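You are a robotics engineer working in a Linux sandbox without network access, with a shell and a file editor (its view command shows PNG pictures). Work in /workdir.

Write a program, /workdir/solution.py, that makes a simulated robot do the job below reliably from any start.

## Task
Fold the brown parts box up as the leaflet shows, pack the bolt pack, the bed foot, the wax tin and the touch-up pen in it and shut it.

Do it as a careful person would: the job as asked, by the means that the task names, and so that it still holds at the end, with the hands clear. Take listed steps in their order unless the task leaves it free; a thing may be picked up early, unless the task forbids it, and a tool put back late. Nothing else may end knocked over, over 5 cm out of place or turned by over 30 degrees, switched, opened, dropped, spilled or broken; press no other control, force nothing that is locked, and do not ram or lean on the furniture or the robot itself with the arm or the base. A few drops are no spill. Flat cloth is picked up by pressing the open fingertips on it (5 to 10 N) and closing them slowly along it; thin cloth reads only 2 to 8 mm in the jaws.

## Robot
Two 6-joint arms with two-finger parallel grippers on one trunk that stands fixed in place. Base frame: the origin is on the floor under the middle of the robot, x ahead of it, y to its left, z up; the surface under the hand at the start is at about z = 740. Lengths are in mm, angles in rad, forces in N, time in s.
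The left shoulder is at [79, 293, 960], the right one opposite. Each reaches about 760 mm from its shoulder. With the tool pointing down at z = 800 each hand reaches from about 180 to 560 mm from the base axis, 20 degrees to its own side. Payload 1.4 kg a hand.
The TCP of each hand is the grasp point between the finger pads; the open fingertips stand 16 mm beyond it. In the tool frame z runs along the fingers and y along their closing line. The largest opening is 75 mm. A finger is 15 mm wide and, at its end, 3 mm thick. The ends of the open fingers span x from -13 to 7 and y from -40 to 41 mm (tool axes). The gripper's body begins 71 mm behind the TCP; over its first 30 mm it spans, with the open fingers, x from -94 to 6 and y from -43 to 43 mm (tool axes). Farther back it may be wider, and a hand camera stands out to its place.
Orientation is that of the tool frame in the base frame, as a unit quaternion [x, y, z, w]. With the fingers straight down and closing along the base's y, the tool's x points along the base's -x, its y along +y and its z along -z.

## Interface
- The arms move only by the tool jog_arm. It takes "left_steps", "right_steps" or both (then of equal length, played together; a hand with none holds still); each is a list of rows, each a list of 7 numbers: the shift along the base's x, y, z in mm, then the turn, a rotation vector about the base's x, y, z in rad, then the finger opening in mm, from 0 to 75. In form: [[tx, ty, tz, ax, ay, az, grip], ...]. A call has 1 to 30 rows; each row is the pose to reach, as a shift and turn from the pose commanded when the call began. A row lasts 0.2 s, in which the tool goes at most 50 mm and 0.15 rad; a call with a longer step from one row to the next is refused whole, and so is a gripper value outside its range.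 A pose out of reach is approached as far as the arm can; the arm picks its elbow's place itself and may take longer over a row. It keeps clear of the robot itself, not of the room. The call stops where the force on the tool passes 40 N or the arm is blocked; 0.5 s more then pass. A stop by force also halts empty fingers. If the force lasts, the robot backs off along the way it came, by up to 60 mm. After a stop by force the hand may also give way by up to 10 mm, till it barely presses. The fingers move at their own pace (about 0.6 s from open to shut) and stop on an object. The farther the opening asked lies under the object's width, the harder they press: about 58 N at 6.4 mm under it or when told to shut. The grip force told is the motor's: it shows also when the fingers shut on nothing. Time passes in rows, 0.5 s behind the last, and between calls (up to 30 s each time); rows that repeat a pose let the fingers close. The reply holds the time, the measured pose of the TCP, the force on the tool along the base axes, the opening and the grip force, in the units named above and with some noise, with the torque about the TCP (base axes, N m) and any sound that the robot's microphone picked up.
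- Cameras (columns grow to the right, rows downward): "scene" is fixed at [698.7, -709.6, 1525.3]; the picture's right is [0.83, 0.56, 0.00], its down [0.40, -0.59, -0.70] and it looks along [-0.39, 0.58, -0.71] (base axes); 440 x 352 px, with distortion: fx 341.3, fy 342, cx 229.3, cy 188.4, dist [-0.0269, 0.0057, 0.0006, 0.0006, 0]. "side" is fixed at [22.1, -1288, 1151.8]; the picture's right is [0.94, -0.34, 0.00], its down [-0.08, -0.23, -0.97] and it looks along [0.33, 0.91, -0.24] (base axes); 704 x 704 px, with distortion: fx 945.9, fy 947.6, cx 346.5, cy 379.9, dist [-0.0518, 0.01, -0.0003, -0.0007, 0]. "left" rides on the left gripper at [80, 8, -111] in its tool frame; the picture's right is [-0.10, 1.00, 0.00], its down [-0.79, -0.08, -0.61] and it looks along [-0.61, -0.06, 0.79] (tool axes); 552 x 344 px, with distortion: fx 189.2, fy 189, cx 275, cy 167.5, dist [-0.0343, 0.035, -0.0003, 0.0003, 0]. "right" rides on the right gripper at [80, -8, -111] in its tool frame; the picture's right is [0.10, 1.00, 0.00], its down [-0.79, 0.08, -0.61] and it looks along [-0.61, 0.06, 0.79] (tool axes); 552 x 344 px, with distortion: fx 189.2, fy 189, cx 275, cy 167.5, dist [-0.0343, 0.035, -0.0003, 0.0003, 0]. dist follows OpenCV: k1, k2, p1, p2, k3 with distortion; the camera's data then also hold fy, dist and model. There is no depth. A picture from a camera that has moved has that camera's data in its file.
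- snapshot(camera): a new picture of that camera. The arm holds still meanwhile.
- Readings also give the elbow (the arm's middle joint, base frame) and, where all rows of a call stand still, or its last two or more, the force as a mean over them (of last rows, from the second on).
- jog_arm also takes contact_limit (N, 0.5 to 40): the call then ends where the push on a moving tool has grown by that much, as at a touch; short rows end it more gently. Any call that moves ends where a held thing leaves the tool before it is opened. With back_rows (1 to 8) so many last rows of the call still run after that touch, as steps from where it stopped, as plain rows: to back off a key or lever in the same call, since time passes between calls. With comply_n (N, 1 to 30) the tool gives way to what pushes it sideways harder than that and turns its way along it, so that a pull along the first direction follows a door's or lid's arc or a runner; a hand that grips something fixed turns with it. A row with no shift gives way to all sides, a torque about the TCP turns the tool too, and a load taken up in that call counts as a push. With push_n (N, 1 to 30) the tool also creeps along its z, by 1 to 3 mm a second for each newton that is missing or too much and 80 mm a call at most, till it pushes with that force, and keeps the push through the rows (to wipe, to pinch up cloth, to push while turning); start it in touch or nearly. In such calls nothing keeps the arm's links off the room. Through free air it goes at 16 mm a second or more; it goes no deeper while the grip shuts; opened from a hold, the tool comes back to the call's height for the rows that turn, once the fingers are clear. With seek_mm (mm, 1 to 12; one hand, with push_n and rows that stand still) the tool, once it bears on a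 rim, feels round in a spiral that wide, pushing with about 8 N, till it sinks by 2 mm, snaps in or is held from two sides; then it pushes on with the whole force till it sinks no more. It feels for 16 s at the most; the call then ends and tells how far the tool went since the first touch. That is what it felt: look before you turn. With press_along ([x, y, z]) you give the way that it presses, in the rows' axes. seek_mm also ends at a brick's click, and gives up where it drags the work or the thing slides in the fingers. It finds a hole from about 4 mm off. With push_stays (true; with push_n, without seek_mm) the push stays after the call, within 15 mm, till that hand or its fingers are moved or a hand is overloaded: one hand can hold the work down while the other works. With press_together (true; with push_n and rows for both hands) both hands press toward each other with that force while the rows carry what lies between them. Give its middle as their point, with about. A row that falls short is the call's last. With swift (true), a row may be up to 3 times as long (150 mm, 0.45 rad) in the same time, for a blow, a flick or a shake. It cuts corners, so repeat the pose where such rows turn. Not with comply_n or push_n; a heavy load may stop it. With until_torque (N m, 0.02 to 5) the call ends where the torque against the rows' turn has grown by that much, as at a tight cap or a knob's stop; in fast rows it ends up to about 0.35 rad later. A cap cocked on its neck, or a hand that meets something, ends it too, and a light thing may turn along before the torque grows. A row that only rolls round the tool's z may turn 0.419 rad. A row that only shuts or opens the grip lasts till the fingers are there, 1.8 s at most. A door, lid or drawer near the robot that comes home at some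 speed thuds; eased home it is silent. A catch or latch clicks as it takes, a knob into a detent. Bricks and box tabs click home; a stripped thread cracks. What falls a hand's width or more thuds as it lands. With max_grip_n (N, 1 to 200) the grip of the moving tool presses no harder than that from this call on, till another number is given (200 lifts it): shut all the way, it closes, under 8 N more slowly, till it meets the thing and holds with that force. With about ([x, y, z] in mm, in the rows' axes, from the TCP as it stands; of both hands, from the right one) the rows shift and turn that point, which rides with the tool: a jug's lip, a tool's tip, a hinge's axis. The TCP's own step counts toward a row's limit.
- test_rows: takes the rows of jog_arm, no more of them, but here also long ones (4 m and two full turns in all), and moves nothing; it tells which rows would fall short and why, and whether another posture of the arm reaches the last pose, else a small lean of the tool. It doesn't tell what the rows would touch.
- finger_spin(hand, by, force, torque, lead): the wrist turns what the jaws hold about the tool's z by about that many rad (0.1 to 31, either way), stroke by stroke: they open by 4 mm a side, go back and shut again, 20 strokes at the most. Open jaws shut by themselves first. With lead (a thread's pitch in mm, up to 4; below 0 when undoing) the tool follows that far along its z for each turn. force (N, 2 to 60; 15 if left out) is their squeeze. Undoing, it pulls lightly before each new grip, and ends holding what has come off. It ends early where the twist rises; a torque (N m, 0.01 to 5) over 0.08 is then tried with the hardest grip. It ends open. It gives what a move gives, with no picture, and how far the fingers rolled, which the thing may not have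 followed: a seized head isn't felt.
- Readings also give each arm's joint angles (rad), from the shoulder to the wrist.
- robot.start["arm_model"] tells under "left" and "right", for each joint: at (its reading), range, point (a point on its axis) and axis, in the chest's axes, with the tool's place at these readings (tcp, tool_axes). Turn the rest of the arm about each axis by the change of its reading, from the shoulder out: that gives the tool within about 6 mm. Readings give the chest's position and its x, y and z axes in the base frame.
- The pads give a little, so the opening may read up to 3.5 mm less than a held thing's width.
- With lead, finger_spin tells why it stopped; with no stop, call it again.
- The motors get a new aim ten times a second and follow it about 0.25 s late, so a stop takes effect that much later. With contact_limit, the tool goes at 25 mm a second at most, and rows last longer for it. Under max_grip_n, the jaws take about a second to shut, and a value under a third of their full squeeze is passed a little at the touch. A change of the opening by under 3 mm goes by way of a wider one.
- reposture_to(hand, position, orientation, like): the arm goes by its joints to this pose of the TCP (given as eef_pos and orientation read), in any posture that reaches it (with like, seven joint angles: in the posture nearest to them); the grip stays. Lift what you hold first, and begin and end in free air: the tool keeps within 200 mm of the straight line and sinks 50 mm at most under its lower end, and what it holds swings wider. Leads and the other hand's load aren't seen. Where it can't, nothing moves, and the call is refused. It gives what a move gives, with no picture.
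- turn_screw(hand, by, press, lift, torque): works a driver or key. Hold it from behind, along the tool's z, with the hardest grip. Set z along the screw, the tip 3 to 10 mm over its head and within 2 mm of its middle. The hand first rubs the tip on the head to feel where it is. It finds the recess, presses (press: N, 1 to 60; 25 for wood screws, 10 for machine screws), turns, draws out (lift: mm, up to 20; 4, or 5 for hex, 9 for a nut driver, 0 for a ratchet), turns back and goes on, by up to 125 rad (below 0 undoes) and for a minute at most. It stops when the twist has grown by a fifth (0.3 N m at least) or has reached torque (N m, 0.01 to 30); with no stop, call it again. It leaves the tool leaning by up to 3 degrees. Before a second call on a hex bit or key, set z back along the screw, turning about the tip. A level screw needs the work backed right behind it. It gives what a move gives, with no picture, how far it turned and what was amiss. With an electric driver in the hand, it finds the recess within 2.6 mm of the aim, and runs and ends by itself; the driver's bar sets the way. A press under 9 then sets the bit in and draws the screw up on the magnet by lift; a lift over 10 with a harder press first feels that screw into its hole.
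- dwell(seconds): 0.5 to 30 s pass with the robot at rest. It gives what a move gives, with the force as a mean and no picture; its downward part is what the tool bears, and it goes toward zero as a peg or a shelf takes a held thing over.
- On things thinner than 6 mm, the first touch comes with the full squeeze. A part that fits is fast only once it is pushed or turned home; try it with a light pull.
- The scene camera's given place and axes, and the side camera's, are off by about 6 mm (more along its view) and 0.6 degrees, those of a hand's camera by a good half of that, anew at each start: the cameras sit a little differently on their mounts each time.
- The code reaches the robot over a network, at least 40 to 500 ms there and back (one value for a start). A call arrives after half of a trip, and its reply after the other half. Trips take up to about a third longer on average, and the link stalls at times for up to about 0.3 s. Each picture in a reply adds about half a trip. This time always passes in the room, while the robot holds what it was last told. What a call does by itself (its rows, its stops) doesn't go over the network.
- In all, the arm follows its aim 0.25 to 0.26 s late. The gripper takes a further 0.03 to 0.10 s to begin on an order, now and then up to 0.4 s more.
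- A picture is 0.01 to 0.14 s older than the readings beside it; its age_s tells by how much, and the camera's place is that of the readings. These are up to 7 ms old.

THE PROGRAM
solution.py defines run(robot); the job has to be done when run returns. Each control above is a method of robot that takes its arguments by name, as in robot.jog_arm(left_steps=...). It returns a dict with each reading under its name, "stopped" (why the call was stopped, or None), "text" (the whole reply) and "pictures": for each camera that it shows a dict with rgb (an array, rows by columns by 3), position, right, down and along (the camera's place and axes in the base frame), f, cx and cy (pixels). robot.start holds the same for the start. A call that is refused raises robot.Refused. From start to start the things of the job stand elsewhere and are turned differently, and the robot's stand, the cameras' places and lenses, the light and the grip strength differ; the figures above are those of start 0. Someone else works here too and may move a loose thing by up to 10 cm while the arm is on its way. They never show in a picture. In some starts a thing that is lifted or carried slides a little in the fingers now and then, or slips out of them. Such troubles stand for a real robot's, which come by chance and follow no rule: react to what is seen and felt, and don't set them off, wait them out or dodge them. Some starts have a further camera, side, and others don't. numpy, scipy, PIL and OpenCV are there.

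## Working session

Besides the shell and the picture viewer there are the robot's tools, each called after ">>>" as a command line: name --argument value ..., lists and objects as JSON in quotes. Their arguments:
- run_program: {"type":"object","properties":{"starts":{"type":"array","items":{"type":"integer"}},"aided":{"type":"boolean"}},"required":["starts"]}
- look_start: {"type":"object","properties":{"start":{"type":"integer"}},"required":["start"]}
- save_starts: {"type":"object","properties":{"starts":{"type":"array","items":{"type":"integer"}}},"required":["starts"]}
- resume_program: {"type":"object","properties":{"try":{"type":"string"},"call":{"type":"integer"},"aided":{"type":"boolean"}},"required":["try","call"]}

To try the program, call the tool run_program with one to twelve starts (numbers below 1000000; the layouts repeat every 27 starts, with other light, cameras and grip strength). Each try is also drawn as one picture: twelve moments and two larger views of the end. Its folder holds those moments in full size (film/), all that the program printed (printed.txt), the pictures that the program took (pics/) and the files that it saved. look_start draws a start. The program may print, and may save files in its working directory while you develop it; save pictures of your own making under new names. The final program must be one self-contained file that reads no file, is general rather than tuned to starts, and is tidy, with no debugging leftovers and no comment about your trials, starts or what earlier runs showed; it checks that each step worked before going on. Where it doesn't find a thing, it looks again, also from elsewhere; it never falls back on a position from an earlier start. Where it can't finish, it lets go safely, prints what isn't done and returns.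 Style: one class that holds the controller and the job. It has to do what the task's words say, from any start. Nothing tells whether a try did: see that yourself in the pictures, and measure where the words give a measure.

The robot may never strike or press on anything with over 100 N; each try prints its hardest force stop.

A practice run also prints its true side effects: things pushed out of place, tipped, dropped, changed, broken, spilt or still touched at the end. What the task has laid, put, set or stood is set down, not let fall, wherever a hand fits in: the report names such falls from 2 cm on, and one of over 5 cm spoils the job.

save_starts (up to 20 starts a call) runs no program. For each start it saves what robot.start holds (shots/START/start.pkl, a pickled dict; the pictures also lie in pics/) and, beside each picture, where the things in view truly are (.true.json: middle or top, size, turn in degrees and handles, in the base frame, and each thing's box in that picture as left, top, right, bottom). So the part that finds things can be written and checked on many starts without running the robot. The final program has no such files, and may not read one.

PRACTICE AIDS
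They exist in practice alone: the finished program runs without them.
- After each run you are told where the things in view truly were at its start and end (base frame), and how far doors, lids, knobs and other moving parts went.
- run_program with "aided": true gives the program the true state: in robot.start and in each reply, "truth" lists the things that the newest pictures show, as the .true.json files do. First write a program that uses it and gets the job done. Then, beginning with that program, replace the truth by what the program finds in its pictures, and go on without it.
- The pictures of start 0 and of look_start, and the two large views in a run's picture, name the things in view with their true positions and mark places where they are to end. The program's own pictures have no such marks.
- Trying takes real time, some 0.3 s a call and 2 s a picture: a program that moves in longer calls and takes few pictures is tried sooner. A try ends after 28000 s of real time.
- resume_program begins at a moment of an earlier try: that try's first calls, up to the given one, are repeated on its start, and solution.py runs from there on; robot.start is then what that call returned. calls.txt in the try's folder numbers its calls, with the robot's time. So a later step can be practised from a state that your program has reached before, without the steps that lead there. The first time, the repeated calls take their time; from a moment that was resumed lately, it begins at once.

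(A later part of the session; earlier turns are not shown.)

```bash
cd /workdir && cat src/base.py src/view.py src/box.py
```

```text
import os
os.environ["OMP_NUM_THREADS"] = os.environ["OPENBLAS_NUM_THREADS"] = "1"
import re
from contextlib import contextmanager, suppress
from copy import copy
from itertools import islice, product, takewhile

import numpy as np
import cv2
from scipy.spatial.transform import Rotation as Rot
from scipy.optimize import least_squares

HANDS = ("left", "right")
X, Y, Z = np.eye(3)
DOWN = np.diag([-1.0, 1.0, -1.0])
TABLE = 740.0
PRESS = 18.0  # N that pin the card to the table
SET = 0.59  # the share of a bend that a crease keeps
HOLD = 20.0  # s for which a crease is held bent so that it sets
CREASE, EAR = 340.0, 100.0  # N mm that bend a long crease, and that of an ear
TURNS = sorted(((a, b, c, np.linalg.norm([a, b, c / 3])) for a, b, c in
                product(range(-48, 49, 12), range(-48, 49, 12), range(-180, 180, 20))), key=lambda turn: turn[3])


def unit(v):
    v = np.asarray(v, float)
    return v / np.linalg.norm(v, axis=-1, keepdims=True)


def rotv(v):
    """Matrix of a rotation vector."""
    return cv2.Rodrigues(np.asarray(v, float))[0]


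def rot(axis, degrees):
    return rotv(np.asarray(axis, float) * np.radians(degrees))


def logr(R):
    return Rot.from_matrix(R).as_rotvec()


def frame(R=np.eye(3), p=(0, 0, 0)):
    T = np.eye(4)
    T[:3, :3], T[:3, 3] = R, p
    return T


def inv(T):
    return frame(T[:3, :3].T, -T[:3, :3].T @ T[:3, 3])


def apply(T, P):
    return np.asarray(P, float) @ T[:3, :3].T + T[:3, 3]


def about(point, axis, degrees):
    R = rot(axis, degrees)
    return frame(R, np.asarray(point, float) - R @ point)


def blend(A, B, s):
    return frame(rotv(s * logr(B[:3, :3] @ A[:3, :3].T)) @ A[:3, :3], (1 - s) * A[:3, 3] + s * B[:3, 3])


def wrap(a):
    return (a + np.pi) % (2 * np.pi) - np.pi


def sind(a):
    return np.sin(np.radians(a))


def cosd(a):
    return np.cos(np.radians(a))


def tool(z, x, at, point=(0, 0, 16)):
    """Tool pose with the fingers along z, the camera towards x and a point of the tool at a place."""
    z = unit(z)
    x = unit(np.asarray(x, float) - z * (z @ x))
    R = np.c_[x, np.cross(z, x), z]
    return frame(R, np.asarray(at, float) - R @ point)


def tip_at(R, place):
    return frame(R, place - 16 * R[:, 2])


def proper(T):
    """The same tool pose with right-handed axes; the gripper is its own mirror image."""
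    return T if np.linalg.det(T) > 0 else T * (1, -1, 1, 1)


def shifted(T, by):
    return frame(p=by) @ T


def skimming(T):
    """The pose to vet in place of one at the very end of a hand's reach, where it needs less room than elsewhere."""
    return shifted(T, (11 * Z - 9 * T[:3, 2] * (1, 1, 0)) * (T[2, 2] > -0.7))


def level(T):
    """Only that part of a move which slides along the table."""
    return frame(rotv(logr(T[:3, :3]) * Z), T[:3, 3] * (1, 1, 0))


def withdrawn(T, by):
    return shifted(T, -by * T[:3, 2])


def twisted(T, twist):
    """T shifted (mm) and turned (degrees) about its own origin, along the base's axes."""
    return frame(rotv(np.radians(twist[3:6])) @ T[:3, :3], T[:3, 3] + twist[:3])


def twist_to(A, B):
    return np.r_[B[:3, 3] - A[:3, 3], np.degrees(logr(B[:3, :3] @ A[:3, :3].T))]


def hand_balls(opening):
    """Spheres (x, y, z, radius) that fill the gripper and its camera, in the tool's frame."""
    finger = [(3, 2, 13, 3), (-5, 2, 13, 3), (2, 3, 3, 4), (-12, 3, 3, 4), (1, 4, -9, 5), (-11, 4, -9, 5),
              (-22, 4, -9, 5), (0, 6, -22, 7), (-16, 6, -22, 7), (-31, 6, -22, 7), (-3, 9, -37, 10),
              (-22, 9, -37, 10), (-42, 9, -37, 10), (-6, 13, -56, 14), (-32, 13, -56, 14),
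              (-58, 13, -56, 14), (-83, 13, -61, 14)]
    balls = [(x, s * (y + opening / 2), z, r) for s in (1, -1) for x, y, z, r in finger]
    balls += [(x, y, -76, 17) for x in (-8, -44, -80) for y in (-30, 0, 30)]
    balls += [(-44, 0, z, 31) for z in (-105, -135, -165, -190)]
    balls += [(-82, 0, -97, 18), (10, 0, -122, 10), (35, 0, -122, 10), (60, 0, -122, 12), (88, 0, -120, 25)]
    return np.array(balls, float)


class Arm:
    """Kinematics, springiness and bulk of one arm, in the base frame."""
    USED = [0, 1, 3, 4, 5, 6]
    LEVEL = np.array([0, 0, np.pi / 2, 0, np.pi / 2, 0])
    STIFF = np.array([80, 80, 80, 10, 10, 10]) * 1e3

    def __init__(self, model, chest):
        self.q0 = np.array(model["at"])[self.USED]
        self.range = np.array(model["range"])[self.USED]
        self.point = np.array(model["point"])[self.USED] + chest
        self.axis = unit(np.array(model["axis"])[self.USED])
        axes = Rot.from_matrix(np.array(model["tool_axes"]).T).as_matrix()
        self.tool0 = frame(axes, np.array(model["tcp"]) + chest)
        self.point, self.axis, self.tool0 = self.chain(self.LEVEL)
        self.q0 = self.LEVEL
        self.point[4, 2] = self.point[5, 2]

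    def chain(self, q):
        """Joint points, joint axes and the tool's pose at these joint angles."""
        R, t, points, axes = np.eye(3), np.zeros(3), [], []
        for p, a, d in zip(self.point, self.axis, q - self.q0):
            points.append(R @ p + t)
            axes.append(R @ a)
            R = R @ rotv(a * d)
            t = points[-1] - R @ p
        return np.array(points), np.array(axes), frame(R, t) @ self.tool0

    def jacobian(self, q, point):
        points, axes, _ = self.chain(q)
        return np.vstack([np.cross(axes, point - points).T, axes.T])

    def solve(self, T):
        """Joint angles for a pose, and the least room (rad) that they leave to the joints' ends."""
        P, A, T = self.point, self.axis, proper(T)
        w = apply(T @ inv(self.tool0), P[4]) - P[0]
        azimuth = np.arctan2(w[1], w[0])
        M = rotv(-azimuth * Z) @ T[:3, :3] @ self.tool0[:3, :3].T
        pitch, swing = np.arctan2(-M[2, 0], M[0, 0]), np.arcsin(np.clip(M[1, 0], -1, 1))
        roll = np.arctan2(-M[1, 2], M[1, 1])
        link = P[4, 0] - P[3, 0]
        out = np.hypot(w[0], w[1]) - link * np.cos(pitch) - (P[1, 0] - P[0, 0])
        up = w[2] + P[0, 2] - P[1, 2] + link * np.sin(pitch)
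        a, b, c = P[2, 2] - P[1, 2], np.linalg.norm(P[3] - P[2]), np.hypot(out, up)
        cosine = (c * c - a * a - b * b) / (2 * a * b)
        bend = np.arccos(np.clip(cosine, -1, 0.99))
        q2 = np.arctan2(out, up) - np.arctan2(b * np.sin(bend), a + b * np.cos(bend))
        q3 = bend + np.arctan2(P[3, 2] - P[2, 2], P[3, 0] - P[2, 0])
        q = np.array([azimuth * A[0, 2], q2, q3, wrap(pitch - q2 - q3 + np.pi / 2),
                      np.pi / 2 + swing * A[4, 2], roll * A[5, 0]])
        room = min(np.min(q - self.range[:, 0]), np.min(self.range[:, 1] - q), (a + b - c) / 100)
        return q, room

    def within_reach(self, T):
        """A pose drawn back as far as it has to be for the joints to stay off their ends."""
        q, room = self.solve(T)
        return T if room > 0.015 else self.chain(np.clip(q, *(self.range + (0.015, -0.015)).T))[2]

    def loaded(self, T, point, force, moment=(0, 0, 0)):
        """The pose to command so that the tool rests at T while a point of it pushes (N) and twists (N mm)."""
        q = self.solve(T)[0]
        J = self.jacobian(q, apply(T, point))
        return self.chain(q + J.T @ np.r_[force, moment] / self.STIFF)[2] @ inv(self.chain(q)[2]) @ T

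    def flaws(self, T):
        """The twist of the tool for one spread of each flaw: joint zeros, sag, the arm's seat, the tool's seat."""
        T = proper(T)
        q = self.solve(T)[0]
        P, A, _ = self.chain(q)
        J = self.jacobian(q, T[:3, 3]) * np.repeat([np.pi / 180, 1], 3)[:, None]
        sag = [np.cross(A[j], (P[j + 1:5] - P[j]).sum(0))[2] / 1000 for j in (1, 2, 3)]
        seat = np.kron(np.diag([1.5, 0.3]), T[:3, :3])
        return np.c_[J * (1.2, 1.2, 1.2, 2.5, 2.5, 2.5), J[:, 1:4] * sag, 4 * np.eye(6, 3), seat]

    def balls(self, T, opening):
        """Spheres (x, y, z, radius) that fill the arm and its hand at a pose."""
        P, A, _ = self.chain(self.solve(T)[0])
        hand = hand_balls(opening)
        links = [[*(P[1] + s * (P[2] - P[1])), 42] for s in np.linspace(0.6, 1, 3)]
        links += [[*(P[2] + s * (P[3] - P[2])), 42] for s in np.linspace(0.15, 1, 7)]
        links += [[*(P[4] + 66 * A[4] * self.axis[4, 2]), 47]]
        return np.vstack([np.c_[apply(T, hand[:, :3]), hand[:, 3]], links])


def winding_way(first, last, clear):
    """Grow trees of clear moves from two postures; if they meet, yield the postures of a way between the two."""
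    chance, trees = np.random.default_rng(0), [[[first]], [[last]]]

    def grow(tree, target, steps):
        branch = tree[np.argmin(np.linalg.norm([(way[-1] - target) * (2, 2, 2, 1, 1, 0.5) for way in tree], axis=1))]
        for q in np.linspace(branch[-1], target, int(abs(target - branch[-1]).max() / 0.17) + 2)[1:steps + 1]:
            if not clear(branch[-1], q):
                break
            branch = branch + [q]
            tree.append(branch)
        return branch
    for turn in range(2500):
        target = first + chance.random() * (last - first) + chance.normal(size=6) * (0.5, 0.5, 0.5, 0.7, 0.7, 1)
        own = grow(trees[turn % 2], target, 3)
        met = grow(trees[1 - turn % 2], own[-1], 99)
        if np.allclose(own[-1], met[-1]):
            ahead, stops = (own + met[-2::-1])[::-1 if turn % 2 else 1], []
            while len(ahead) > 1:
                ahead = ahead[next((k for k in range(len(ahead) - 1, 1, -1) if clear(ahead[0], ahead[k])), 1):]
                stops.append(ahead[0])
            yield stops[:-1]


def gap(a, b):
    """Clearance between two sets of spheres."""
    return np.min(np.linalg.norm(a[:, None, :3] - b[None, :, :3], axis=2) - a[:, None, 3] - b[None, :, 3])


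def lowest(balls):
    """How high the lowest of some spheres is over the table."""
    return np.min(balls[:, 2] - balls[:, 3]) - TABLE


def other_hand(h):
    return HANDS[h == "left"]


def nudged(T, step):
    """T moved in its own frame by a turn (degrees) and a shift (mm)."""
    return T @ frame(rotv(np.radians(step[:3])), step[3:6])


def along_line(corners, step):
    """Points spread over a chain of edges, and the direction of the edge at each."""
    points, ways = [], []
    for a, b in zip(corners, corners[1:]):
        count = int(round(np.linalg.norm(b - a) / step))
        points += [a + (b - a) * (i + 0.5) / count for i in range(count)]
        ways += [unit(b - a)] * count
    return np.reshape(points, (-1, 3)), np.reshape(ways, (-1, 3))


class View:
    """A picture together with its camera."""

    def __init__(self, picture):
        self.rgb = cv2.GaussianBlur(np.asarray(picture["rgb"], np.float32), (0, 0), 0.7)
        self.log = np.log(self.rgb + 6)
        warmth = self.log[..., 0] - self.log[..., 2]
        self.traits = np.dstack([np.clip(np.minimum(warmth, 2 - warmth), 0, 0.8), self.log.mean(2)])
        self.hidden = np.zeros(warmth.shape, np.uint8)
        self.camera = self.tool = self.flaws = self.white = None
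        axes = np.array([picture["right"], picture["down"], picture["along"]]).T
        self.pose = frame(Rot.from_matrix(axes).as_matrix(), picture["position"])
        self.focal = np.array([picture["f"], picture.get("fy", picture["f"])])
        self.centre = np.array([picture["cx"], picture["cy"]])
        self.dist = np.array(picture.get("dist", [0] * 5), float)

    def project(self, points, pose=None):
        p = apply(inv(self.pose if pose is None else pose), points)
        depth = np.maximum(p[..., 2], 1e-3)
        x, y = np.clip(p[..., 0] / depth, -5, 5), np.clip(p[..., 1] / depth, -5, 5)
        k1, k2, p1, p2, k3 = self.dist
        r = x * x + y * y
        radial = 1 + r * (k1 + r * (k2 + r * k3))
        return self.centre + self.focal * np.stack([x * radial + 2 * p1 * x * y + p2 * (r + 2 * x * x),
                                                    y * radial + p1 * (r + 2 * y * y) + 2 * p2 * x * y], -1)

    def rays(self, pixels):
        flat = (np.reshape(pixels, (-1, 1, 2)) - self.centre) / self.focal
        flat = cv2.undistortPoints(flat, np.eye(3), self.dist)[:, 0]
        return np.c_[flat, np.ones(len(flat))] @ self.pose[:3, :3].T

    def on_level(self, pixels, z):
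        """Where the rays of these pixels meet a level plane."""
        rays = self.rays(pixels)
        return self.pose[:3, 3] + rays * (z - self.pose[2, 3]) / np.minimum(rays[:, 2:], -1e-3)

    def shows(self, pixels, margin=3):
        return ((pixels >= margin) & (pixels < np.array(self.rgb.shape[1::-1]) - 1 - margin)).all(-1)

    @staticmethod
    def sample(image, pixels):
        pixels = np.clip(pixels, -1e3, 1e4).astype(np.float32)
        return cv2.remap(image, pixels[..., 0], pixels[..., 1], cv2.INTER_LINEAR, borderMode=cv2.BORDER_REPLICATE)

    def hide_balls(self, balls):
        depth = apply(inv(self.pose), balls[:, :3])[:, 2]
        balls, depth = balls[depth > 40], depth[depth > 40]
        for pixel, radius in zip(self.project(balls[:, :3]), self.focal[0] * (balls[:, 3] + 8) / depth + 3):
            if abs(pixel).max() < 2000:
                cv2.circle(self.hidden, tuple(int(c) for c in pixel), int(radius), 255, -1)

    def hide_fingers(self, mount, opening):
        mask = np.zeros_like(self.hidden)
        body = [(7, y, z) for y in (-58, 58) for z in (-62, -100)] + [(-60, y, -110) for y in (-60, 60)]
        cv2.fillConvexPoly(mask, cv2.convexHull(self.project(np.array(body), mount).astype(np.int32)), 255)
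        for side in (1, -1):
            root = (np.array([(-40, 0, -70), (6, 26, -72), (6, 28, -57)]) + (0, opening / 2, 0)) * (1, side, 1)
            outline = self.project(np.vstack([finger_outline(side, opening), root]), mount)
            cv2.fillPoly(mask, [outline.round().astype(np.int32)], 255)
        self.hidden |= cv2.dilate(mask, np.ones((9, 9), np.uint8))

    def across(self, points, ways, inner, reach, pose=None):
        """Lines of pixels across edges, from the side of the inner points outwards: pixels, normals, offsets."""
        pixels = self.project(points, pose)
        normals = unit(self.project(points + ways, pose) - pixels + 1e-9)[:, ::-1] * (1, -1)
        normals *= np.where(((self.project(inner, pose) - pixels) * normals).sum(1) > 0, -1, 1)[:, None]
        offsets = np.arange(-reach, reach + 0.01, 0.25)
        return pixels[:, None] + offsets[:, None] * normals[:, None], normals, offsets


def finger_outline(side, opening):
    """The edge of a finger as its own hand's camera sees it, in the tool's frame."""
    corners = [(6, 24.7, -52), (6, 9.6, -16), (6, 6.7, -6), (6, 3, 15.6), (6, 0, 15.6), (-3, 0, 15.6),
               (-10.3, 0, 8), (-18.3, 0, -2), (-37.4, 0, -32)]
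    return (np.array(corners) + (0, opening / 2, 0)) * (1, side, 1)


def camera_mount(view, nominal, opening):
    """The hand camera's true pose in the tool's frame, from where the fingers show in its picture."""
    parts = [along_line(finger_outline(side, opening), 1.5) for side in (1, -1)]
    points, ways = (np.vstack(both) for both in zip(*parts))
    side = np.sign(points[:, 1:2])
    inner = points + np.where(points[:, :1] > 5.9, -side * Y - 0.3 * Z, side * Y)
    step = np.zeros(6)
    for reach in (12, 7, 4, 3, 3):
        lines, normals, _ = view.across(points, ways, inner, reach, nudged(nominal, step))
        profile = view.sample(view.rgb, lines).mean(2)
        rise = profile[:, 8:] - profile[:, :-8]
        found, ok = lines[np.arange(len(lines)), rise.argmax(1) + 4], rise.max(1) > 14

        def misfit(step):
            off = ((view.project(points, nudged(nominal, step)) - found) * normals).sum(1)[ok]
            return np.r_[soften(off, max(0.5, reach / 6)), step / [0.2, 0.2, 0.2, 2, 2, 3.6]]
        step = least_squares(misfit, step).x
    return nudged(nominal, step)


def soften(misfit, scale):
    """Residuals whose squares grow ever more slowly beyond a scale."""
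    return np.sign(misfit) * scale * np.sqrt(np.log1p((misfit / scale) ** 2))


def mirrored(outline):
    return [(-x, y) for x, y in outline[::-1]]


def whole(half):
    return half + mirrored(half)


def blank_panels():
    """Each panel of the flat blank: the panel it hangs on, a point of its crease, the way it points, its outline.

    The origin is the middle of the base, x runs across the blank and y towards the lid.
    """
    panels = {
        "base": (None, (0, 0), Y, whole([(91.5, -96.5), (91.5, 96.7)])),
        "front": ("base", (0, -96.5), -Y, whole([(93, -147.4), (93, -96.5)])),
        "top": ("front", (0, -147.4), -Y, whole([(89.5, -154.3), (89.5, -147.4)])),
        "inner": ("top", (0, -154.3), -Y, whole([(86.5, -201.7), (89.5, -154.3)])),
        "back": ("base", (0, 96.7), Y, whole([(91.5, 96.7), (91.5, 147.6)])),
        "lid": ("back", (0, 147.6), Y, whole([(87, 147.6), (87, 330.7)])),
        "flap": ("lid", (0, 330.7), Y, whole([(82, 330.7), (71.5, 372.7)])),
    }
    for s, mark in ((1, "+"), (-1, "-")):
        for name, parent, (x, y), way, outline in (
                ("side", "base", (91.5, 0), s * X, [(91.5, -93.2), (143, -93.2), (143, 93.2), (91.5, 93.2)]),
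                ("front ear", "side" + mark, (118, -93.2), -Y,
                 [(95, -151.8), (132, -151.8), (141.5, -133), (141.5, -93.2), (95, -93.2)]),
                ("back ear", "side" + mark, (118, 93.2), Y,
                 [(95, 93.2), (141.5, 93.2), (141.5, 131), (132, 150.4), (95, 150.4)]),
                ("wing", "lid", (87, 240), s * X,
                 [(87, 153), (104, 161.5), (118, 177), (130.5, 199), (130.5, 307), (87, 323)])):
            panels[name + mark] = (parent, (s * x, y), way, outline if s > 0 else mirrored(outline))
    return {name: (parent, np.array([*point, 1.5]), way, np.array(outline, float))
            for name, (parent, point, way, outline) in panels.items()}


PANELS = blank_panels()
WIDTH = {name: np.max((outline - point[:2]) @ way[:2]) for name, (_, point, way, outline) in PANELS.items()}
WORK = {"side+": (405, -90, 15, 440, 60, 0), "side-": (405, -90, 15, 440, 105), "front": (395, -15, 0, 440, 65),
        "lid": (400, -175, 0, 520, 70), "back": (385, -25, 0, 490, 70)}
PLACES = {"wing-": (12, -15, 40), "wing+": (-12, 15, -40), "front ear+": (4,), "front ear-": (-4,), "inner": (0,),
          "front": (20, 0, 45)}
HANDLES = {"side+": "front ear+", "side-": "front ear-", "inner": "side+"}
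TILTS = [(25, -55), (35, -55), (15, -55), (25, -45), (35, -45), (15, -45), (45, -50), (8, -45)]
LINKED = {**{name: [name, ear] for name, ear in HANDLES.items()}, "back": ["back", "lid"],
          **dict.fromkeys(("front", "top"), ["front", "top", "inner"])}
LANDING = {"inner": -45}
TRAY = {"side+": 89, "side-": 89, "front ear+": 90, "front ear-": 90, "front": 89.5, "top": 88, "inner": 92}
CURLS = [{"front": front, "top": top, "inner": inner} for front in range(26, 91, 8)
         for top, inner in ((44, 6), (56, 10), (56, 30), (60, 55), (76, 16), (96, 22), (96, 50))]
STOPS = {"back": 91, "lid": 93, "front": 92}
WALL = ("front", "top", "inner", "front ear+", "front ear-")


def fold(pose, angles):
    """For each panel, the map from its place in the flat blank to its place in the room."""
    maps = {None: pose}
    for name, (parent, point, way, _) in PANELS.items():
        angle = angles.get(name, 0)
        maps[name] = maps[parent] @ about(point, (way[1], -way[0], 0), angle) if angle else maps[parent]
    return maps


def panel_gap(balls, T, name):
    """Clearance between spheres and a panel that lies at T."""
    p = apply(inv(T), balls[:, :3])
    a = PANELS[name][3]
    edge, d = np.roll(a, -1, 0) - a, p[:, None, :2] - a
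    along = np.clip((d * edge).sum(2) / (edge * edge).sum(1), 0, 1)
    aside = np.linalg.norm(d - along[..., None] * edge, axis=2).min(1)
    inside = (edge[:, 0] * d[..., 1] > edge[:, 1] * d[..., 0]).all(1)
    return np.hypot(np.where(inside, 0, aside), p[:, 2] - 1.5) - 1.5 - balls[:, 3]


def box_distance(beyond):
    """Signed distances from a block, given how far the points lie beyond its faces along each axis."""
    return np.linalg.norm(np.maximum(beyond, 0), axis=1) + np.minimum(beyond.max(1), 0)


def stand_gap(balls):
    """Clearance between spheres and the robot's own stand."""
    return np.min(box_distance(balls[:, [0, 2]] - (156, 864)) - balls[:, 3])


def panel_hits(T, name, origin, targets):
    """Where, as a share of the way to each target, the rays from an origin pass through a panel; inf if they miss."""
    o, p = apply(inv(T), origin), apply(inv(T), targets)
    share = (1.5 - o[2]) / (p[:, 2] - o[2] + 1e-9)
    a = PANELS[name][3]
    edge, d = np.roll(a, -1, 0) - a, (o[:2] + share[:, None] * (p[:, :2] - o[:2]))[:, None] - a
    inside = (edge[:, 0] * d[..., 1] >= edge[:, 1] * d[..., 0]).all(1)
    return np.where(inside & (share > 0), share, np.inf)


def rim_points():
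    """Points along the edges of all panels: the panel, the place, the edge's direction, whether it is a cut edge."""
    rims = []
    for index, (name, (parent, _, _, outline)) in enumerate(PANELS.items()):
        points, ways = along_line(np.c_[np.vstack([outline, outline[:1]]), np.full(len(outline) + 1, 1.5)], 9)
        beyond = points + 0.5 * np.cross(ways, Z)
        joins = {other: np.isfinite(panel_hits(np.eye(4), other, 1e5 * Z, beyond)) for other in PANELS}
        cut = ~np.any(list(joins.values()), 0)
        keep = ~joins[parent] if parent else np.ones(len(points), bool)
        rims.append((np.full(keep.sum(), index), points[keep], ways[keep], cut[keep]))
    return [np.concatenate(part) for part in zip(*rims)]


RIM_PANEL, RIM, RIM_WAY, RIM_CUT = rim_points()
RIM_OUT = np.cross(RIM_WAY, Z)


def placed(maps, panel, points):
    """Points of the flat blank, each on its panel (by number), in the room."""
    T = np.array([maps[name] for name in PANELS])[panel]
    return np.einsum("nij,nj->ni", T[:, :3, :3], points) + T[:, :3, 3]


def card_edges(view, camera, maps, reach):
    """Look for the edges of the card near where a guess puts them, up to reach (mm) away.

    Gives the number of each point of RIM that is in sight, its place on the blank, the pixel where it was found,
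    the edge's normal in the picture and a weight, which is negative where nothing was found.
    """
    eye = camera[:3, 3]
    middle = placed(maps, RIM_PANEL, RIM)
    way = placed(maps, RIM_PANEL, RIM + RIM_WAY) - middle
    out = placed(maps, RIM_PANEL, RIM + RIM_OUT) - middle
    up = placed(maps, RIM_PANEL, RIM + Z) - middle
    pixel = np.linalg.norm(middle - eye, axis=1, keepdims=True) / view.focal[0]
    aside = unit(np.cross(way, middle - eye))
    aside *= np.where((aside * out).sum(1, keepdims=True) < 0, -1, 1)
    face = np.where((aside * up).sum(1, keepdims=True) < 0, -1.5, 1.5)
    corner = middle + face * up

    def first_hit(targets, skip_own):
        return np.min([np.where(skip_own & (RIM_PANEL == i), np.inf, panel_hits(maps[name], name, eye, targets))
                       for i, name in enumerate(PANELS)], 0)
    outer = np.minimum(first_hit(corner + (2 * pixel + 1) * aside, False),
                       first_hit(corner + (3 * pixel + 4) * aside, False))
    seen = (first_hit(middle - out, True) > 0.995) & (outer > 0.96)
    rim = np.isinf(outer)
    seen &= rim | (abs((aside * out).sum(1)) > 0.2)
    flat = RIM + np.where(rim[:, None], face, 0) * Z
    points = np.where(rim[:, None], corner, middle)
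    pixels = view.project(points, camera)
    seen &= view.shows(pixels, 5) & (view.sample(view.hidden, pixels[None])[0] == 0)
    index = np.flatnonzero(seen)
    if not len(index):
        return index, flat[index], pixels[index], pixels[index], np.zeros(0)
    span = np.clip(reach[index, None] / pixel[index], 2, 26)
    lines, normals, offsets = view.across(points[index], way[index], (points - aside)[index], span.max() + 2, camera)
    sideways = 1.5 * normals[:, None, ::-1] * (1, -1)
    profile = np.mean([view.sample(view.traits, lines + k * sideways) for k in (-1, 0, 1)], 0)
    before, at, after = profile[:, :-12], profile[:, 6:-6], profile[:, 12:]
    lines, offsets = lines[:, 6:-6], offsets[6:-6]
    browner = (before - after)[..., 0] / 0.12
    valley = (np.minimum(before, after) - at)[..., 1]
    shade = (abs(before - after)[..., 1] / 0.06 + np.maximum(valley, 0) / 0.02) * (browner < 2)
    score = np.where(rim[index, None], browner, shade) * (abs(offsets) <= span) * (view.sample(view.hidden, lines) == 0)
    best = (score / (1 + (offsets / span) ** 2)).argmax(1)
    rows = np.arange(len(index))
    found = (score[rows, best] > 1) & (abs(offsets[best]) < span[:, 0] - 0.2)
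    return index, flat[index], lines[rows, best], normals, np.where(found, 1, -1) * np.where(rim[index], 1, 0.5)


def box_gap(balls, maps):
    return min(panel_gap(balls, maps[name], name).min() for name in PANELS)
```

```bash
cd /workdir && cat src/things.py src/core.py
```

```text
def table_grid(cell, height=0):
    """A grid of points over all of the table that could be in reach."""
    return np.stack(np.meshgrid(np.arange(0, 950, cell), np.arange(-850, 850, cell), [TABLE + height],
                                indexing="ij"), -1)[:, :, 0]


def seen_at(view, image, points):
    """The values of an image of a view at points of the room, and which of these are in sight."""
    pixels = view.project(points)
    return view.sample(image, pixels), view.shows(pixels) & (view.sample(view.hidden, pixels) == 0)


def find_leaflet(views):
    """The pose of the leaflet's face: x along its foot, y up the sheet, z towards the reader."""
    drawings = [(-151, 214), (-55, 217), (50, 223), (155, 226), (-151, 140), (-50, 134), (42, 131), (151, 140),
                (-120, 50), (-90, 50), (99, 60), (99, 30)]
    paper = [(-185, 45), (-20, 45), (30, 45), (175, 45), (20, 280), (150, 280), (-110, 185), (-5, 185),
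             (85, 185), (-115, 105), (-10, 105), (190, 95)]
    pattern = np.r_[-np.ones(len(drawings)), np.ones(len(paper))]
    points = np.c_[drawings + paper, 0 * pattern]
    feet = table_grid(12)[37:, 35:-25].reshape(-1, 3)
    best = (-np.inf, None)
    for yaw in range(-40, 41, 5):
        R, score = rot(Z, yaw - 90) @ rot(X, 60), 0
        for view in views:
            blue, seen = seen_at(view, view.log[..., 2], feet[:, None] + points @ R.T)
            seen &= (unit(view.pose[:3, 3] - feet) @ R[:, 2] > 0.2)[:, None]
            a, b = (seen * (v - ((seen * v).sum(1) / (seen.sum(1) + 1e-6))[:, None]) for v in (blue, pattern))
            match = (a * b).sum(1) / np.sqrt(((a * a).sum(1) + 0.3) * ((b * b).sum(1) + 3))
            score = score + seen.sum(1) * (np.maximum(match, 0) ** 3 - 0.1)
        if score.max() > best[0]:
            best = score.max(), frame(R, feet[score.argmax()])
    return best[1]


def table_colour(views):
    """The bare table's colour (logarithms) in pictures of one camera."""
    grid = table_grid(10)[35:65, 30:-40]
    colours = np.vstack([colour[seen] for colour, seen in (seen_at(view, view.log, grid) for view in views)])
    if len(colours) < 50:
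        return np.full(3, 4.9)
    warmth = colours[:, 0] - colours[:, 2]
    return np.median(colours[warmth <= np.percentile(warmth, 35)], 0)


def table_bounds(views):
    """The x of the table's near edge and the y of the wall at its left end."""
    grid, dark, yellow = table_grid(5), 0, 0
    for view in views:
        colour, seen = seen_at(view, view.log - view.white, grid)
        wall = colour[..., 1] - colour[..., 2] > 0.9
        card = ~wall & (colour[..., 0] - colour[..., 2] > 0.4)
        dark = dark + seen * ~card * np.where(wall | (colour[..., 1] < -0.6), 1.0, -1.0)
        yellow = yellow + seen * np.where(wall, 1.0, -1.0)
    edge = np.cumsum(dark[:110, 70:250].sum(1) + 0.01).argmax()
    wall = np.cumsum(yellow[70:150, 210:].sum(0) - 0.01).argmin() + 210
    return grid[edge, 0, 0] + 3, grid[0, wall, 1] + 3


def ring(radius, height, corner=0):
    """Points round a circle, or round a square with rounded corners."""
    ways = np.array([(cosd(a), sind(a)) for a in np.arange(7.5, 360, 15)])
    return np.c_[radius * ways + corner * np.sign(ways), np.full(len(ways), height)]


PACK, FOOT, TIN, PEN = "bolt pack", "bed foot", "wax tin", "touch-up pen"
SHAPES = {
    PACK: np.array(list(product((-37.5, 0, 37.5), (-22.5, 0, 22.5), (0, 22)))),
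    FOOT: np.vstack([ring(10, 0, 16), ring(8, 21, 12)]),
    TIN: np.vstack([ring(25, 0), ring(26, 20)]),
    PEN: np.array([(x, y, z + 8.5) for x in (-60, -30, 0, 22, 60) for y, z, _ in ring(8.5, 0)[::3]]),
}
SYMMETRY = {PEN: 180, PACK: 180, FOOT: 90, TIN: 30}
LAYOUT = {PACK: (48, 0, 90), FOOT: (-46, -33, 0), TIN: (-46, 36, 0), PEN: (3, 0, 90)}
SLACK = {PEN: 30, PACK: 30, FOOT: 6, TIN: 2}
BREADTH = {PEN: 17, PACK: 45, FOOT: 52, TIN: 52}


def item_balls(name, T):
    points = SHAPES[name][::1 if name == PACK else 3]
    return np.c_[apply(T, points), np.full(len(points), 4)]


def item_masks(view, name):
    """The pixels that have the colour of an item; of the pen, that of its barrel. The pack may mirror the room."""
    red, green, blue = np.moveaxis(view.log - view.white, 2, 0)
    red, blue = red - green, blue - green
    if name == PACK:
        near_blue = cv2.dilate(np.uint8(blue - red > 0.45), np.ones((81, 81), np.uint8)) > 0
        return [blue - red > 0.35, near_blue & (np.maximum(blue / 2, 0) - red > 0.14)]
    return [(red < -0.1) & (red + blue < -0.3) if name == TIN else red > 0.5]


def patches(view, name):
    for mask in item_masks(view, name):
        mask = cv2.morphologyEx(np.uint8(mask & (view.hidden == 0)), cv2.MORPH_CLOSE, np.ones((3, 3), np.uint8))
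        yield from cv2.findContours(mask, cv2.RETR_EXTERNAL, cv2.CHAIN_APPROX_NONE)[0]


def foot_sightings(view, level):
    """Each pose at which a light felt pad shows on a dark brown block, with a weight for how well it was seen."""
    def mean(T, points, image):
        return np.mean(seen_at(view, image, apply(T, [points]))[0][0], 0)

    def outline(T):
        hull = cv2.convexHull(np.float32(view.project(apply(T, SHAPES[FOOT]))))[:, 0]
        rim = np.linspace(hull, np.roll(hull, 1, 0), 7) - hull.mean(0)
        inside, outside = (view.sample(view.traits[..., 1], hull.mean(0) + scale * rim) for scale in (0.91, 1.09))
        return np.average(np.minimum(outside - inside, 0.4).mean(0), weights=np.linalg.norm(rim[0] - rim[-1], axis=1) + 0.01)
    grid = table_grid(2.5, level + 22 - TABLE)[60:, 40:-40]
    felt = view.log @ np.float32([0, 1.6, -0.6])
    plan, seen = seen_at(view, felt, grid)
    radius = 2.5 * np.hypot(*np.mgrid[-8:9, -8:9])
    contrast = (cv2.erode(plan * seen, np.uint8(radius < 6))
                - cv2.dilate(cv2.erode(plan, np.uint8(radius < 3)), np.uint8(abs(radius - 18) < 1.2)))
    for spot in grid[(contrast > 0.17) & (contrast == cv2.dilate(contrast, np.ones((15, 15), np.uint8)))]:
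        T = max((frame(p=spot + (x, y, -22)) for x, y in product(range(-4, 5), repeat=2)),
                key=lambda T: mean(T, ring(10, 22), felt) - mean(T, ring(16, 21), felt))
        red, green, blue = mean(T, ring(19, 21), view.log) - view.white
        if red - green < 0.1 or green > -0.4:
            continue
        ray = spot - view.pose[:3, 3]
        scales = np.linspace(-0.08, 0.08, 11) if np.linalg.norm(ray) < 280 else [0]
        T = max((shifted(T, scale * ray) @ frame(rot(Z, turn)) for turn in range(0, 90, 3) for scale in scales), key=outline)
        if outline(T) > 0.08:
            in_sight = seen_at(view, view.hidden, apply(T, [SHAPES[FOOT]]))[1].mean()
            yield shifted(T, (level - T[2, 3]) * Z), in_sight ** 4 * view.focal[0] / np.linalg.norm(ray)


def sightings(view, name, level=TABLE):
    """Each pose in which an item's shape fits a patch of its colour, with a weight for how well it was seen."""
    covered = cv2.dilate(view.hidden, np.ones((5, 5), np.uint8))
    shape, ways = SHAPES[name][SHAPES[name][:, 0] < 40], ring(1, 0)[:, :2]
    for patch in patches(view, name):
        hull = cv2.convexHull(patch)[:, 0].astype(float)
        if len(patch) < 16:
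            continue
        outline = view.on_level(hull, level + 10)
        middle = (outline.min(0) + outline.max(0)) / 2
        pixel = np.linalg.norm(middle - view.pose[:3, 3]) / view.focal[0]
        if not (35 < np.linalg.norm(np.ptp(outline, axis=0)) < 220 and 150 < middle[0] < 930 and abs(middle[1]) < 750):
            continue
        extremes = hull[(hull @ ways.T).argmax(0)]
        free = view.shows(extremes, 2) & (view.sample(covered, extremes[None])[0] == 0)

        def pose(x):
            return frame(rot(Z, x[2]), (x[0], x[1], level))

        def misfit(x):
            off = (view.project(apply(pose(x), shape)) @ ways.T).max(0) - (extremes * ways).sum(1) + x[3]
            return np.r_[np.where(free, off, np.minimum(off, 0)), 1.5 * x[3]]
        fit = min((least_squares(misfit, [*middle[:2], yaw, 0], max_nfev=12) for yaw in (0, 60, 120)),
                  key=lambda fit: fit.cost)
        T = pose(fit.x)

        def light(points):
            return seen_at(view, view.log[..., 0], apply(T, [points]))[0][0]
        if name == PEN and light([(42, 0, 9)]) > light([(-80, 0, 9)]):
            T = T @ about((-19, 0, 0), Z, 180)
        error = np.sqrt(2 * fit.cost / max(free.sum(), 1)) / (0.8 + 1.6 / pixel)
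        if error < 1 and free.mean() > 0.5:
            yield T, (1.2 - error) * free.mean() ** 4 / pixel


def best_sighting(views, name, level=TABLE, expected=None):
    """The pose of an item that the pictures agree on best and the weight of its best view, or None and 0."""
    seen = [sighting for view in views
            for sighting in (foot_sightings(view, level) if name == FOOT else sightings(view, name, level))]
    votes = seen + [(expected, 0.5)] * (expected is not None)
    support = [weight + sum(w ** 0.5 for U, w in votes if np.linalg.norm(U[:3, 3] - T[:3, 3]) < 40) for T, weight in seen]
    return seen[np.argmax(support)] if seen else (None, 0)


class Failed(Exception):
    """A step did not work."""


class Cramped(Failed):
    """The hands have no room for a step."""


class Unfinished(Exception):
    """A step did not work however often it was tried."""


class Job:
    """The controller and the job."""
    FLAWS = {"left": slice(0, 18), "right": slice(18, 36), "scene": slice(36, 42), "side": slice(42, 48)}

    def __init__(self, robot):
        self.robot, self.reply = robot, robot.start
        self.arm = {h: Arm(robot.start["arm_model"][h], np.array([0, 0, 960.0])) for h in HANDS}
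        self.aim = {h: self.read(h) for h in HANDS}
        self.grip = dict.fromkeys(HANDS, 75.0)
        self.fixed = [camera for camera in ("scene", "side") if camera in robot.start["pictures"]]
        self.flaws, self.flaws_known = np.zeros(48), np.eye(48)
        self.mount, self.trim, self.adrift = {}, {}, set()
        for h in HANDS:
            view = View(robot.start["pictures"][h])
            self.mount[h] = camera_mount(view, inv(self.read(h)) @ view.pose, self.opening(h))
        self.box, self.angles = None, dict.fromkeys(PANELS, 0.0)
        self.leaflet, self.edge, self.wall = None, 0, np.inf
        self.items, self.packed, self.carried, self.white = {}, [], {}, {}
        self.seen, self.poses, self.locked = dict(self.angles), {}, False
        self.clicks = self.attempt = 0

    # Readings

    def note(self, reply):
        self.reply = reply
        self.clicks += reply["text"].count("click")

    def wait(self, seconds):
        self.note(self.robot.dwell(seconds=seconds))

    def read(self, h):
        return frame(Rot.from_quat(self.reply[h + "_orientation"]).as_matrix(), self.reply[h + "_eef_pos"])

    def opening(self, h):
        return self.reply[h + "_opening"]

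    def corrected(self, h, T, sign=1):
        """The true pose that goes with a reading, or with sign -1 the reading that goes with a true pose."""
        return twisted(proper(T), sign * (self.arm[h].flaws(T) @ self.flaws[self.FLAWS[h]] + self.trim.get(h, 0)))

    def at(self, h):
        return self.corrected(h, self.read(h))

    def maps(self, box=None, **angles):
        return fold(self.box if box is None else box, {**self.angles, **angles})

    @contextmanager
    def supposing(self, box, **angles):
        """Plan for a while as if the box lay otherwise."""
        before = self.box, self.angles
        self.box, self.angles = box, {**self.angles, **angles}
        try:
            yield
        finally:
            self.box, self.angles = before

    # Seeing

    def look(self, *cameras):
        views = []
        for camera in cameras:
            view = View(self.robot.snapshot(camera=camera)["pictures"][camera])
            view.camera, view.white = camera, self.white.get(camera)
            if camera in HANDS:
                view.tool = self.read(camera)
                view.flaws = self.arm[camera].flaws(view.tool)
            else:
                view.tool = view.pose
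                view.flaws = np.kron(np.eye(2), view.pose[:3, :3]) * (5, 5, 10, 0.5, 0.5, 0.5)
            view.pose = self.camera_pose(view, self.flaws)
            for h in HANDS:
                if h == camera:
                    view.hide_fingers(self.mount[h], self.opening(h))
                else:
                    view.hide_balls(self.arm[h].balls(self.at(h), self.opening(h)))
            views.append(view)
        return views

    def camera_pose(self, view, flaws, play=0):
        pose = twisted(view.tool, view.flaws @ flaws[self.FLAWS[view.camera]] + play)
        return pose @ self.mount.get(view.camera, np.eye(4))

    def fit(self, views, shift=8, turn=3, lift=0, learn=False, **loose):
        """Fit the box to pictures; the arguments tell how far its place and each crease's angle may be off.

        Gives the share of the edge points in sight that were found.
        """
        names, box, angles = list(loose), self.box, dict(self.angles)
        spread = np.r_[shift, shift, lift + 0.3, lift / 3 + 0.1, lift / 2 + 0.1, turn, list(loose.values())]
        start, stops = [angles[name] for name in names], [STOPS.get(name, 150) for name in names]
        own = 48 + len(spread)
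        play = [np.repeat([0.8, 0.15], 3) * (1 if view.camera in HANDS else 0.1) for view in views]
        prior = np.eye(own + 6 * len(views))
        prior[:48, :48] = self.flaws_known
        x = np.zeros(len(prior))

        def state(x):
            step = x[48:own] * spread
            return twisted(box, step[:6]), {**angles, **dict(zip(names, np.minimum(start + step[6:], stops)))}

        def camera(x, i):
            return self.camera_pose(views[i], self.flaws + x[:48], x[own + 6 * i:own + 6 * i + 6] * play[i])
        steps = 0.01 * np.eye(len(x))
        rim = placed(fold(*state(x)), RIM_PANEL, RIM)
        doubt = np.sqrt(sum((((placed(fold(*state(steps[k])), RIM_PANEL, RIM) - rim) * 100) ** 2).sum(1)
                            for k in range(48, own)) + (100 if learn else 9))
        for share in (2, 1.5, 1.1, 0.8, 0.5, 0.3, 0.2, 0.1, 0.1):
            maps = fold(*state(x))
            varied = {k: fold(*state(x + steps[k])) for k in range(48, own)}
            rows, misses, weights, scales = [], [], [], []
            for i, view in enumerate(views):
                pose = camera(x, i)
                index, flat, found, normals, weight = card_edges(view, pose, maps, np.maximum(share * doubt, 3))
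                points = placed(maps, RIM_PANEL[index], flat)
                pixels = view.project(points, pose)
                J = np.zeros((len(index), len(x)))
                for k, other in varied.items():
                    J[:, k] = ((view.project(placed(other, RIM_PANEL[index], flat), pose) - pixels) * normals).sum(1)
                for k in [*range(48)[self.FLAWS[view.camera]], *range(own + 6 * i, own + 6 * i + 6)]:
                    J[:, k] = ((view.project(points, camera(x + steps[k], i)) - pixels) * normals).sum(1)
                pixel = np.linalg.norm(points - pose[:3, 3], axis=1) / view.focal[0]
                noise = np.hypot(0.7, 0.6 / pixel)
                rows.append(100 * J / noise[:, None])
                misses.append(((found - pixels) * normals).sum(1) / noise)
                scales.append(np.maximum(share * doubt[index] / pixel / noise / 5, 0.8))
                weights.append(np.maximum(weight, 0))
            J, miss, weight, scale = map(np.concatenate, (rows, misses, weights, scales))
            step = np.zeros(len(x))
            for widen in (4, 2, 1, 1, 1):
                trust = weight ** 2 / (1 + ((miss - J @ step) / (widen * scale)) ** 2) ** 2 / scale
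                known = prior + J.T @ (trust[:, None] * J)
                step = np.linalg.solve(known, J.T @ (trust * miss) - prior @ x)
            x += step
        self.box, self.angles = state(x)
        for i, view in enumerate(views):
            view.pose = camera(x, i)
        if learn:
            self.flaws, self.flaws_known = self.flaws + x[:48], np.linalg.inv(np.linalg.inv(known)[:48, :48])
        return np.sum((weight > 0) & (abs(miss - J @ step) < 2)) / (len(miss) + 5)

    # Moving

    def move(self, paths, grip=None, speed=20, spin=0.1, hold=0, squeeze=200):
        """Lead each hand through its list of true poses, all lists in step."""
        paths = {h: [self.corrected(h, T, -1) for T in np.reshape(paths.get(h, []), (-1, 4, 4))] or [self.aim[h]]
                 for h in HANDS}
        grips = {h: np.atleast_1d((grip or {}).get(h, self.grip[h])) for h in paths}

        def leg(start, goal):
            ways = [np.linalg.norm(twist_to(start[h], goal[h][0]).reshape(2, 3), axis=1) for h in HANDS]
            count = int(np.max(np.array(ways) / (speed, np.degrees(spin)))) + 1
            return [{h: (self.arm[h].within_reach(blend(start[h], T, (i + 1) / count)), opening)
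                     for h, (T, opening) in goal.items()} for i in range(count)]
        rows, last = [], self.aim
        for k in range(max(map(len, paths.values()))):
            goal = {h: path[min(k, len(path) - 1)] for h, path in paths.items()}
            self.grip.update({h: float(grips[h][min(k, len(grips[h]) - 1)]) for h in paths})
            rows += leg(last, {h: (goal[h], self.grip[h]) for h in HANDS})
            last = goal
        rows += rows[-1:] * hold
        while rows:
            batch = rows[:30]
            steps = {h + "_steps": [self.row(h, *row[h]) for row in batch] for h in paths}
            try:
                self.note(self.robot.jog_arm(**steps, max_grip_n=squeeze))
            except self.robot.Refused as refusal:
                raise Failed(f"a move was refused: {refusal}") from refusal
            stopped, cut_short = self.reply["stopped"], re.search(r"row (\d+)", self.reply["text"])
            played = int(cut_short[1]) if cut_short else len(batch)
            self.aim = {h: self.read(h) if stopped else batch[:played][-1][h][0] for h in HANDS}
            if stopped or cut_short:
                self.adrift.update(HANDS)
            if stopped and "left the tool" not in self.reply["text"]:
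                raise Failed("a hand met something")
            if stopped and self.carried:
                raise Failed("an item slipped from the fingers")
            rows = rows[max(played - bool(stopped), 1):]
            rows = rows and leg(self.aim, rows[0]) + rows[1:]

    def anchor(self, h):
        """Tell a hand its pose outright; a move that is cut short leaves its command not quite known."""
        T = self.aim[h]
        with suppress(self.robot.Refused):
            self.note(self.robot.reposture_to(hand=h, position=T[:3, 3].tolist(), like=self.reply[h + "_joint angles"],
                                              orientation=Rot.from_matrix(T[:3, :3]).as_quat().tolist()))
            self.adrift.discard(h)

    def row(self, h, T, grip):
        twist = twist_to(self.aim[h], T)
        return [*map(float, twist[:3]), *map(float, np.radians(twist[3:])), grip]

    def fingers(self, h, opening):
        self.move({h: []}, {h: opening})
        return self.opening(h)

    def settle(self, h, goal, within=1.5, tries=3):
        """Work the friction's lag out of a hand that is in free air."""
        for _ in range(tries):
            miss = twist_to(self.at(h), proper(goal))
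            if np.linalg.norm(miss[:3]) < within:
                break
            gain = 0.8 if np.linalg.norm(miss[:3]) < 15 else 0
            self.move({h: twisted(self.corrected(h, self.aim[h]), gain * miss)}, speed=3)

    def enter(self, h, goal, last):
        """Go to a pose along the fingers, and work the lag out before the last stretch."""
        self.move({h: withdrawn(goal, last)}, speed=12)
        self.settle(h, withdrawn(goal, last), 2.5)
        self.move({h: shifted(self.corrected(h, self.aim[h]), last * goal[:3, 2])}, speed=10)

    def leaflet_gap(self, balls):
        beyond = abs(apply(inv(self.leaflet), balls[:, :3]) - (0, 149, -50)) - (210, 149, 50)
        return np.min(box_distance(beyond) - balls[:, 3]) - 18

    def clearance(self, balls, but=None):
        """How much farther than they need to be some spheres are from all that must not be touched."""
        rooms = [stand_gap(balls) - 8, self.wall - 35 - np.max(balls[:, 1] + balls[:, 3])]
        if self.leaflet is not None:
            rooms.append(self.leaflet_gap(balls))
        low = balls[balls[:, 2] - balls[:, 3] < TABLE + 50]
        if len(low):
            rooms += [gap(low, item_balls(name, T)) for name, T in self.items.items() if name != but]
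        return min(rooms)

    def box_clearance(self, box):
        return self.clearance(np.c_[placed(self.maps(box), RIM_PANEL, RIM), np.zeros(len(RIM))])

    def room(self, h, T, opening, maps, other):
        """How much more clearance than it needs a hand's arm has at a pose, with what it carries."""
        reach = self.arm[h].solve(T)[1]
        if reach < 0.05:
            return 300 * (reach - 0.05)
        balls = self.arm[h].balls(T, opening)
        if h in self.carried:
            balls = np.vstack([balls, item_balls(self.carried[h][0], T @ self.carried[h][1])])
        rooms = [self.clearance(balls) - 5, lowest(balls) - 10, gap(balls, other) - 30]
        if maps:
            near = balls[balls[:, 2] - balls[:, 3] < placed(maps, RIM_PANEL, RIM)[:, 2].max() + 30]
            rooms += [panel_gap(near, maps[name], name).min() - 14 for name in PANELS if len(near)]
        return min(rooms)

    def travel(self, h, goal, opening=None, maps=None):
        """Take a hand through free air to a pose, by a way that is clear of everything known."""
        arm, o = self.arm[h], other_hand(h)
        self.trim.pop(h, None)
        opening = self.grip[h] if opening is None else opening
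        other = np.vstack([self.arm[o].balls(T, self.opening(o)) for T in (self.at(o), self.aim[o])])
        maps, wide = maps or (None if self.box is None else self.maps()), max(opening, self.opening(h))
        ends = [self.corrected(h, self.aim[h]), proper(goal)]
        (first, _), (last, reach) = (arm.solve(T) for T in ends)
        if reach < 0.005:
            raise Cramped(f"the {h} hand cannot reach far enough")
        slack = [min(0, self.room(h, T, wide, maps, other)) - 1 for T in ends]

        def poses(stops):
            return [arm.chain(a + (b - a) * s)[2] for a, b in zip(stops, stops[1:])
                    for s in np.linspace(0, 1, int(abs(b - a).max() / 0.06) + 2)[1:]]

        def clear(path):
            for T in path[len(path) // 2::4] + path:
                allowed = min([0] + [s for s, end in zip(slack, ends) if np.linalg.norm(twist_to(T, end)) < 35])
                if self.room(h, T, wide, maps, other) < allowed:
                    return False
            return True

        def ways():
            yield []
            chance = np.random.default_rng(0)
            for size in np.linspace(30, 260, 400):
                vias, swing = [], chance.choice([0, 0, 0.5, 1])
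                for share in sorted(chance.choice([0, 0.3, 0.5, 0.7, 1], chance.integers(1, 4), replace=False)):
                    T = arm.chain(first + share * (last - first) - swing * size / 300 * np.eye(6)[1])[2]
                    wander = chance.normal(size=6) * size * (0.4, 0.4, 0.3, 0.1, 0.1, 0.1) * (1 - swing / 2)
                    vias.append(arm.solve(twisted(shifted(T, (1 - swing) * size * (0.6 * Z - 0.3 * T[:3, 2])), wander)))
                if all(reach > 0.05 for _, reach in vias):
                    yield [q for q, _ in vias]
            yield from winding_way(first, last, lambda a, b: clear(poses([a, b])))
        for vias in ways():
            path = poses([first, *vias, last])
            if clear(path):
                self.move({h: path[:-1] + [goal]}, {h: opening}, speed=30 if self.carried else 45, spin=0.14)
                if h in self.adrift:
                    self.anchor(h)
                if np.linalg.norm(twist_to(self.at(h), ends[1])) > 30:
                    raise Failed(f"the {h} hand fell short")
                return
        raise Cramped(f"the {h} hand found no clear way")
```

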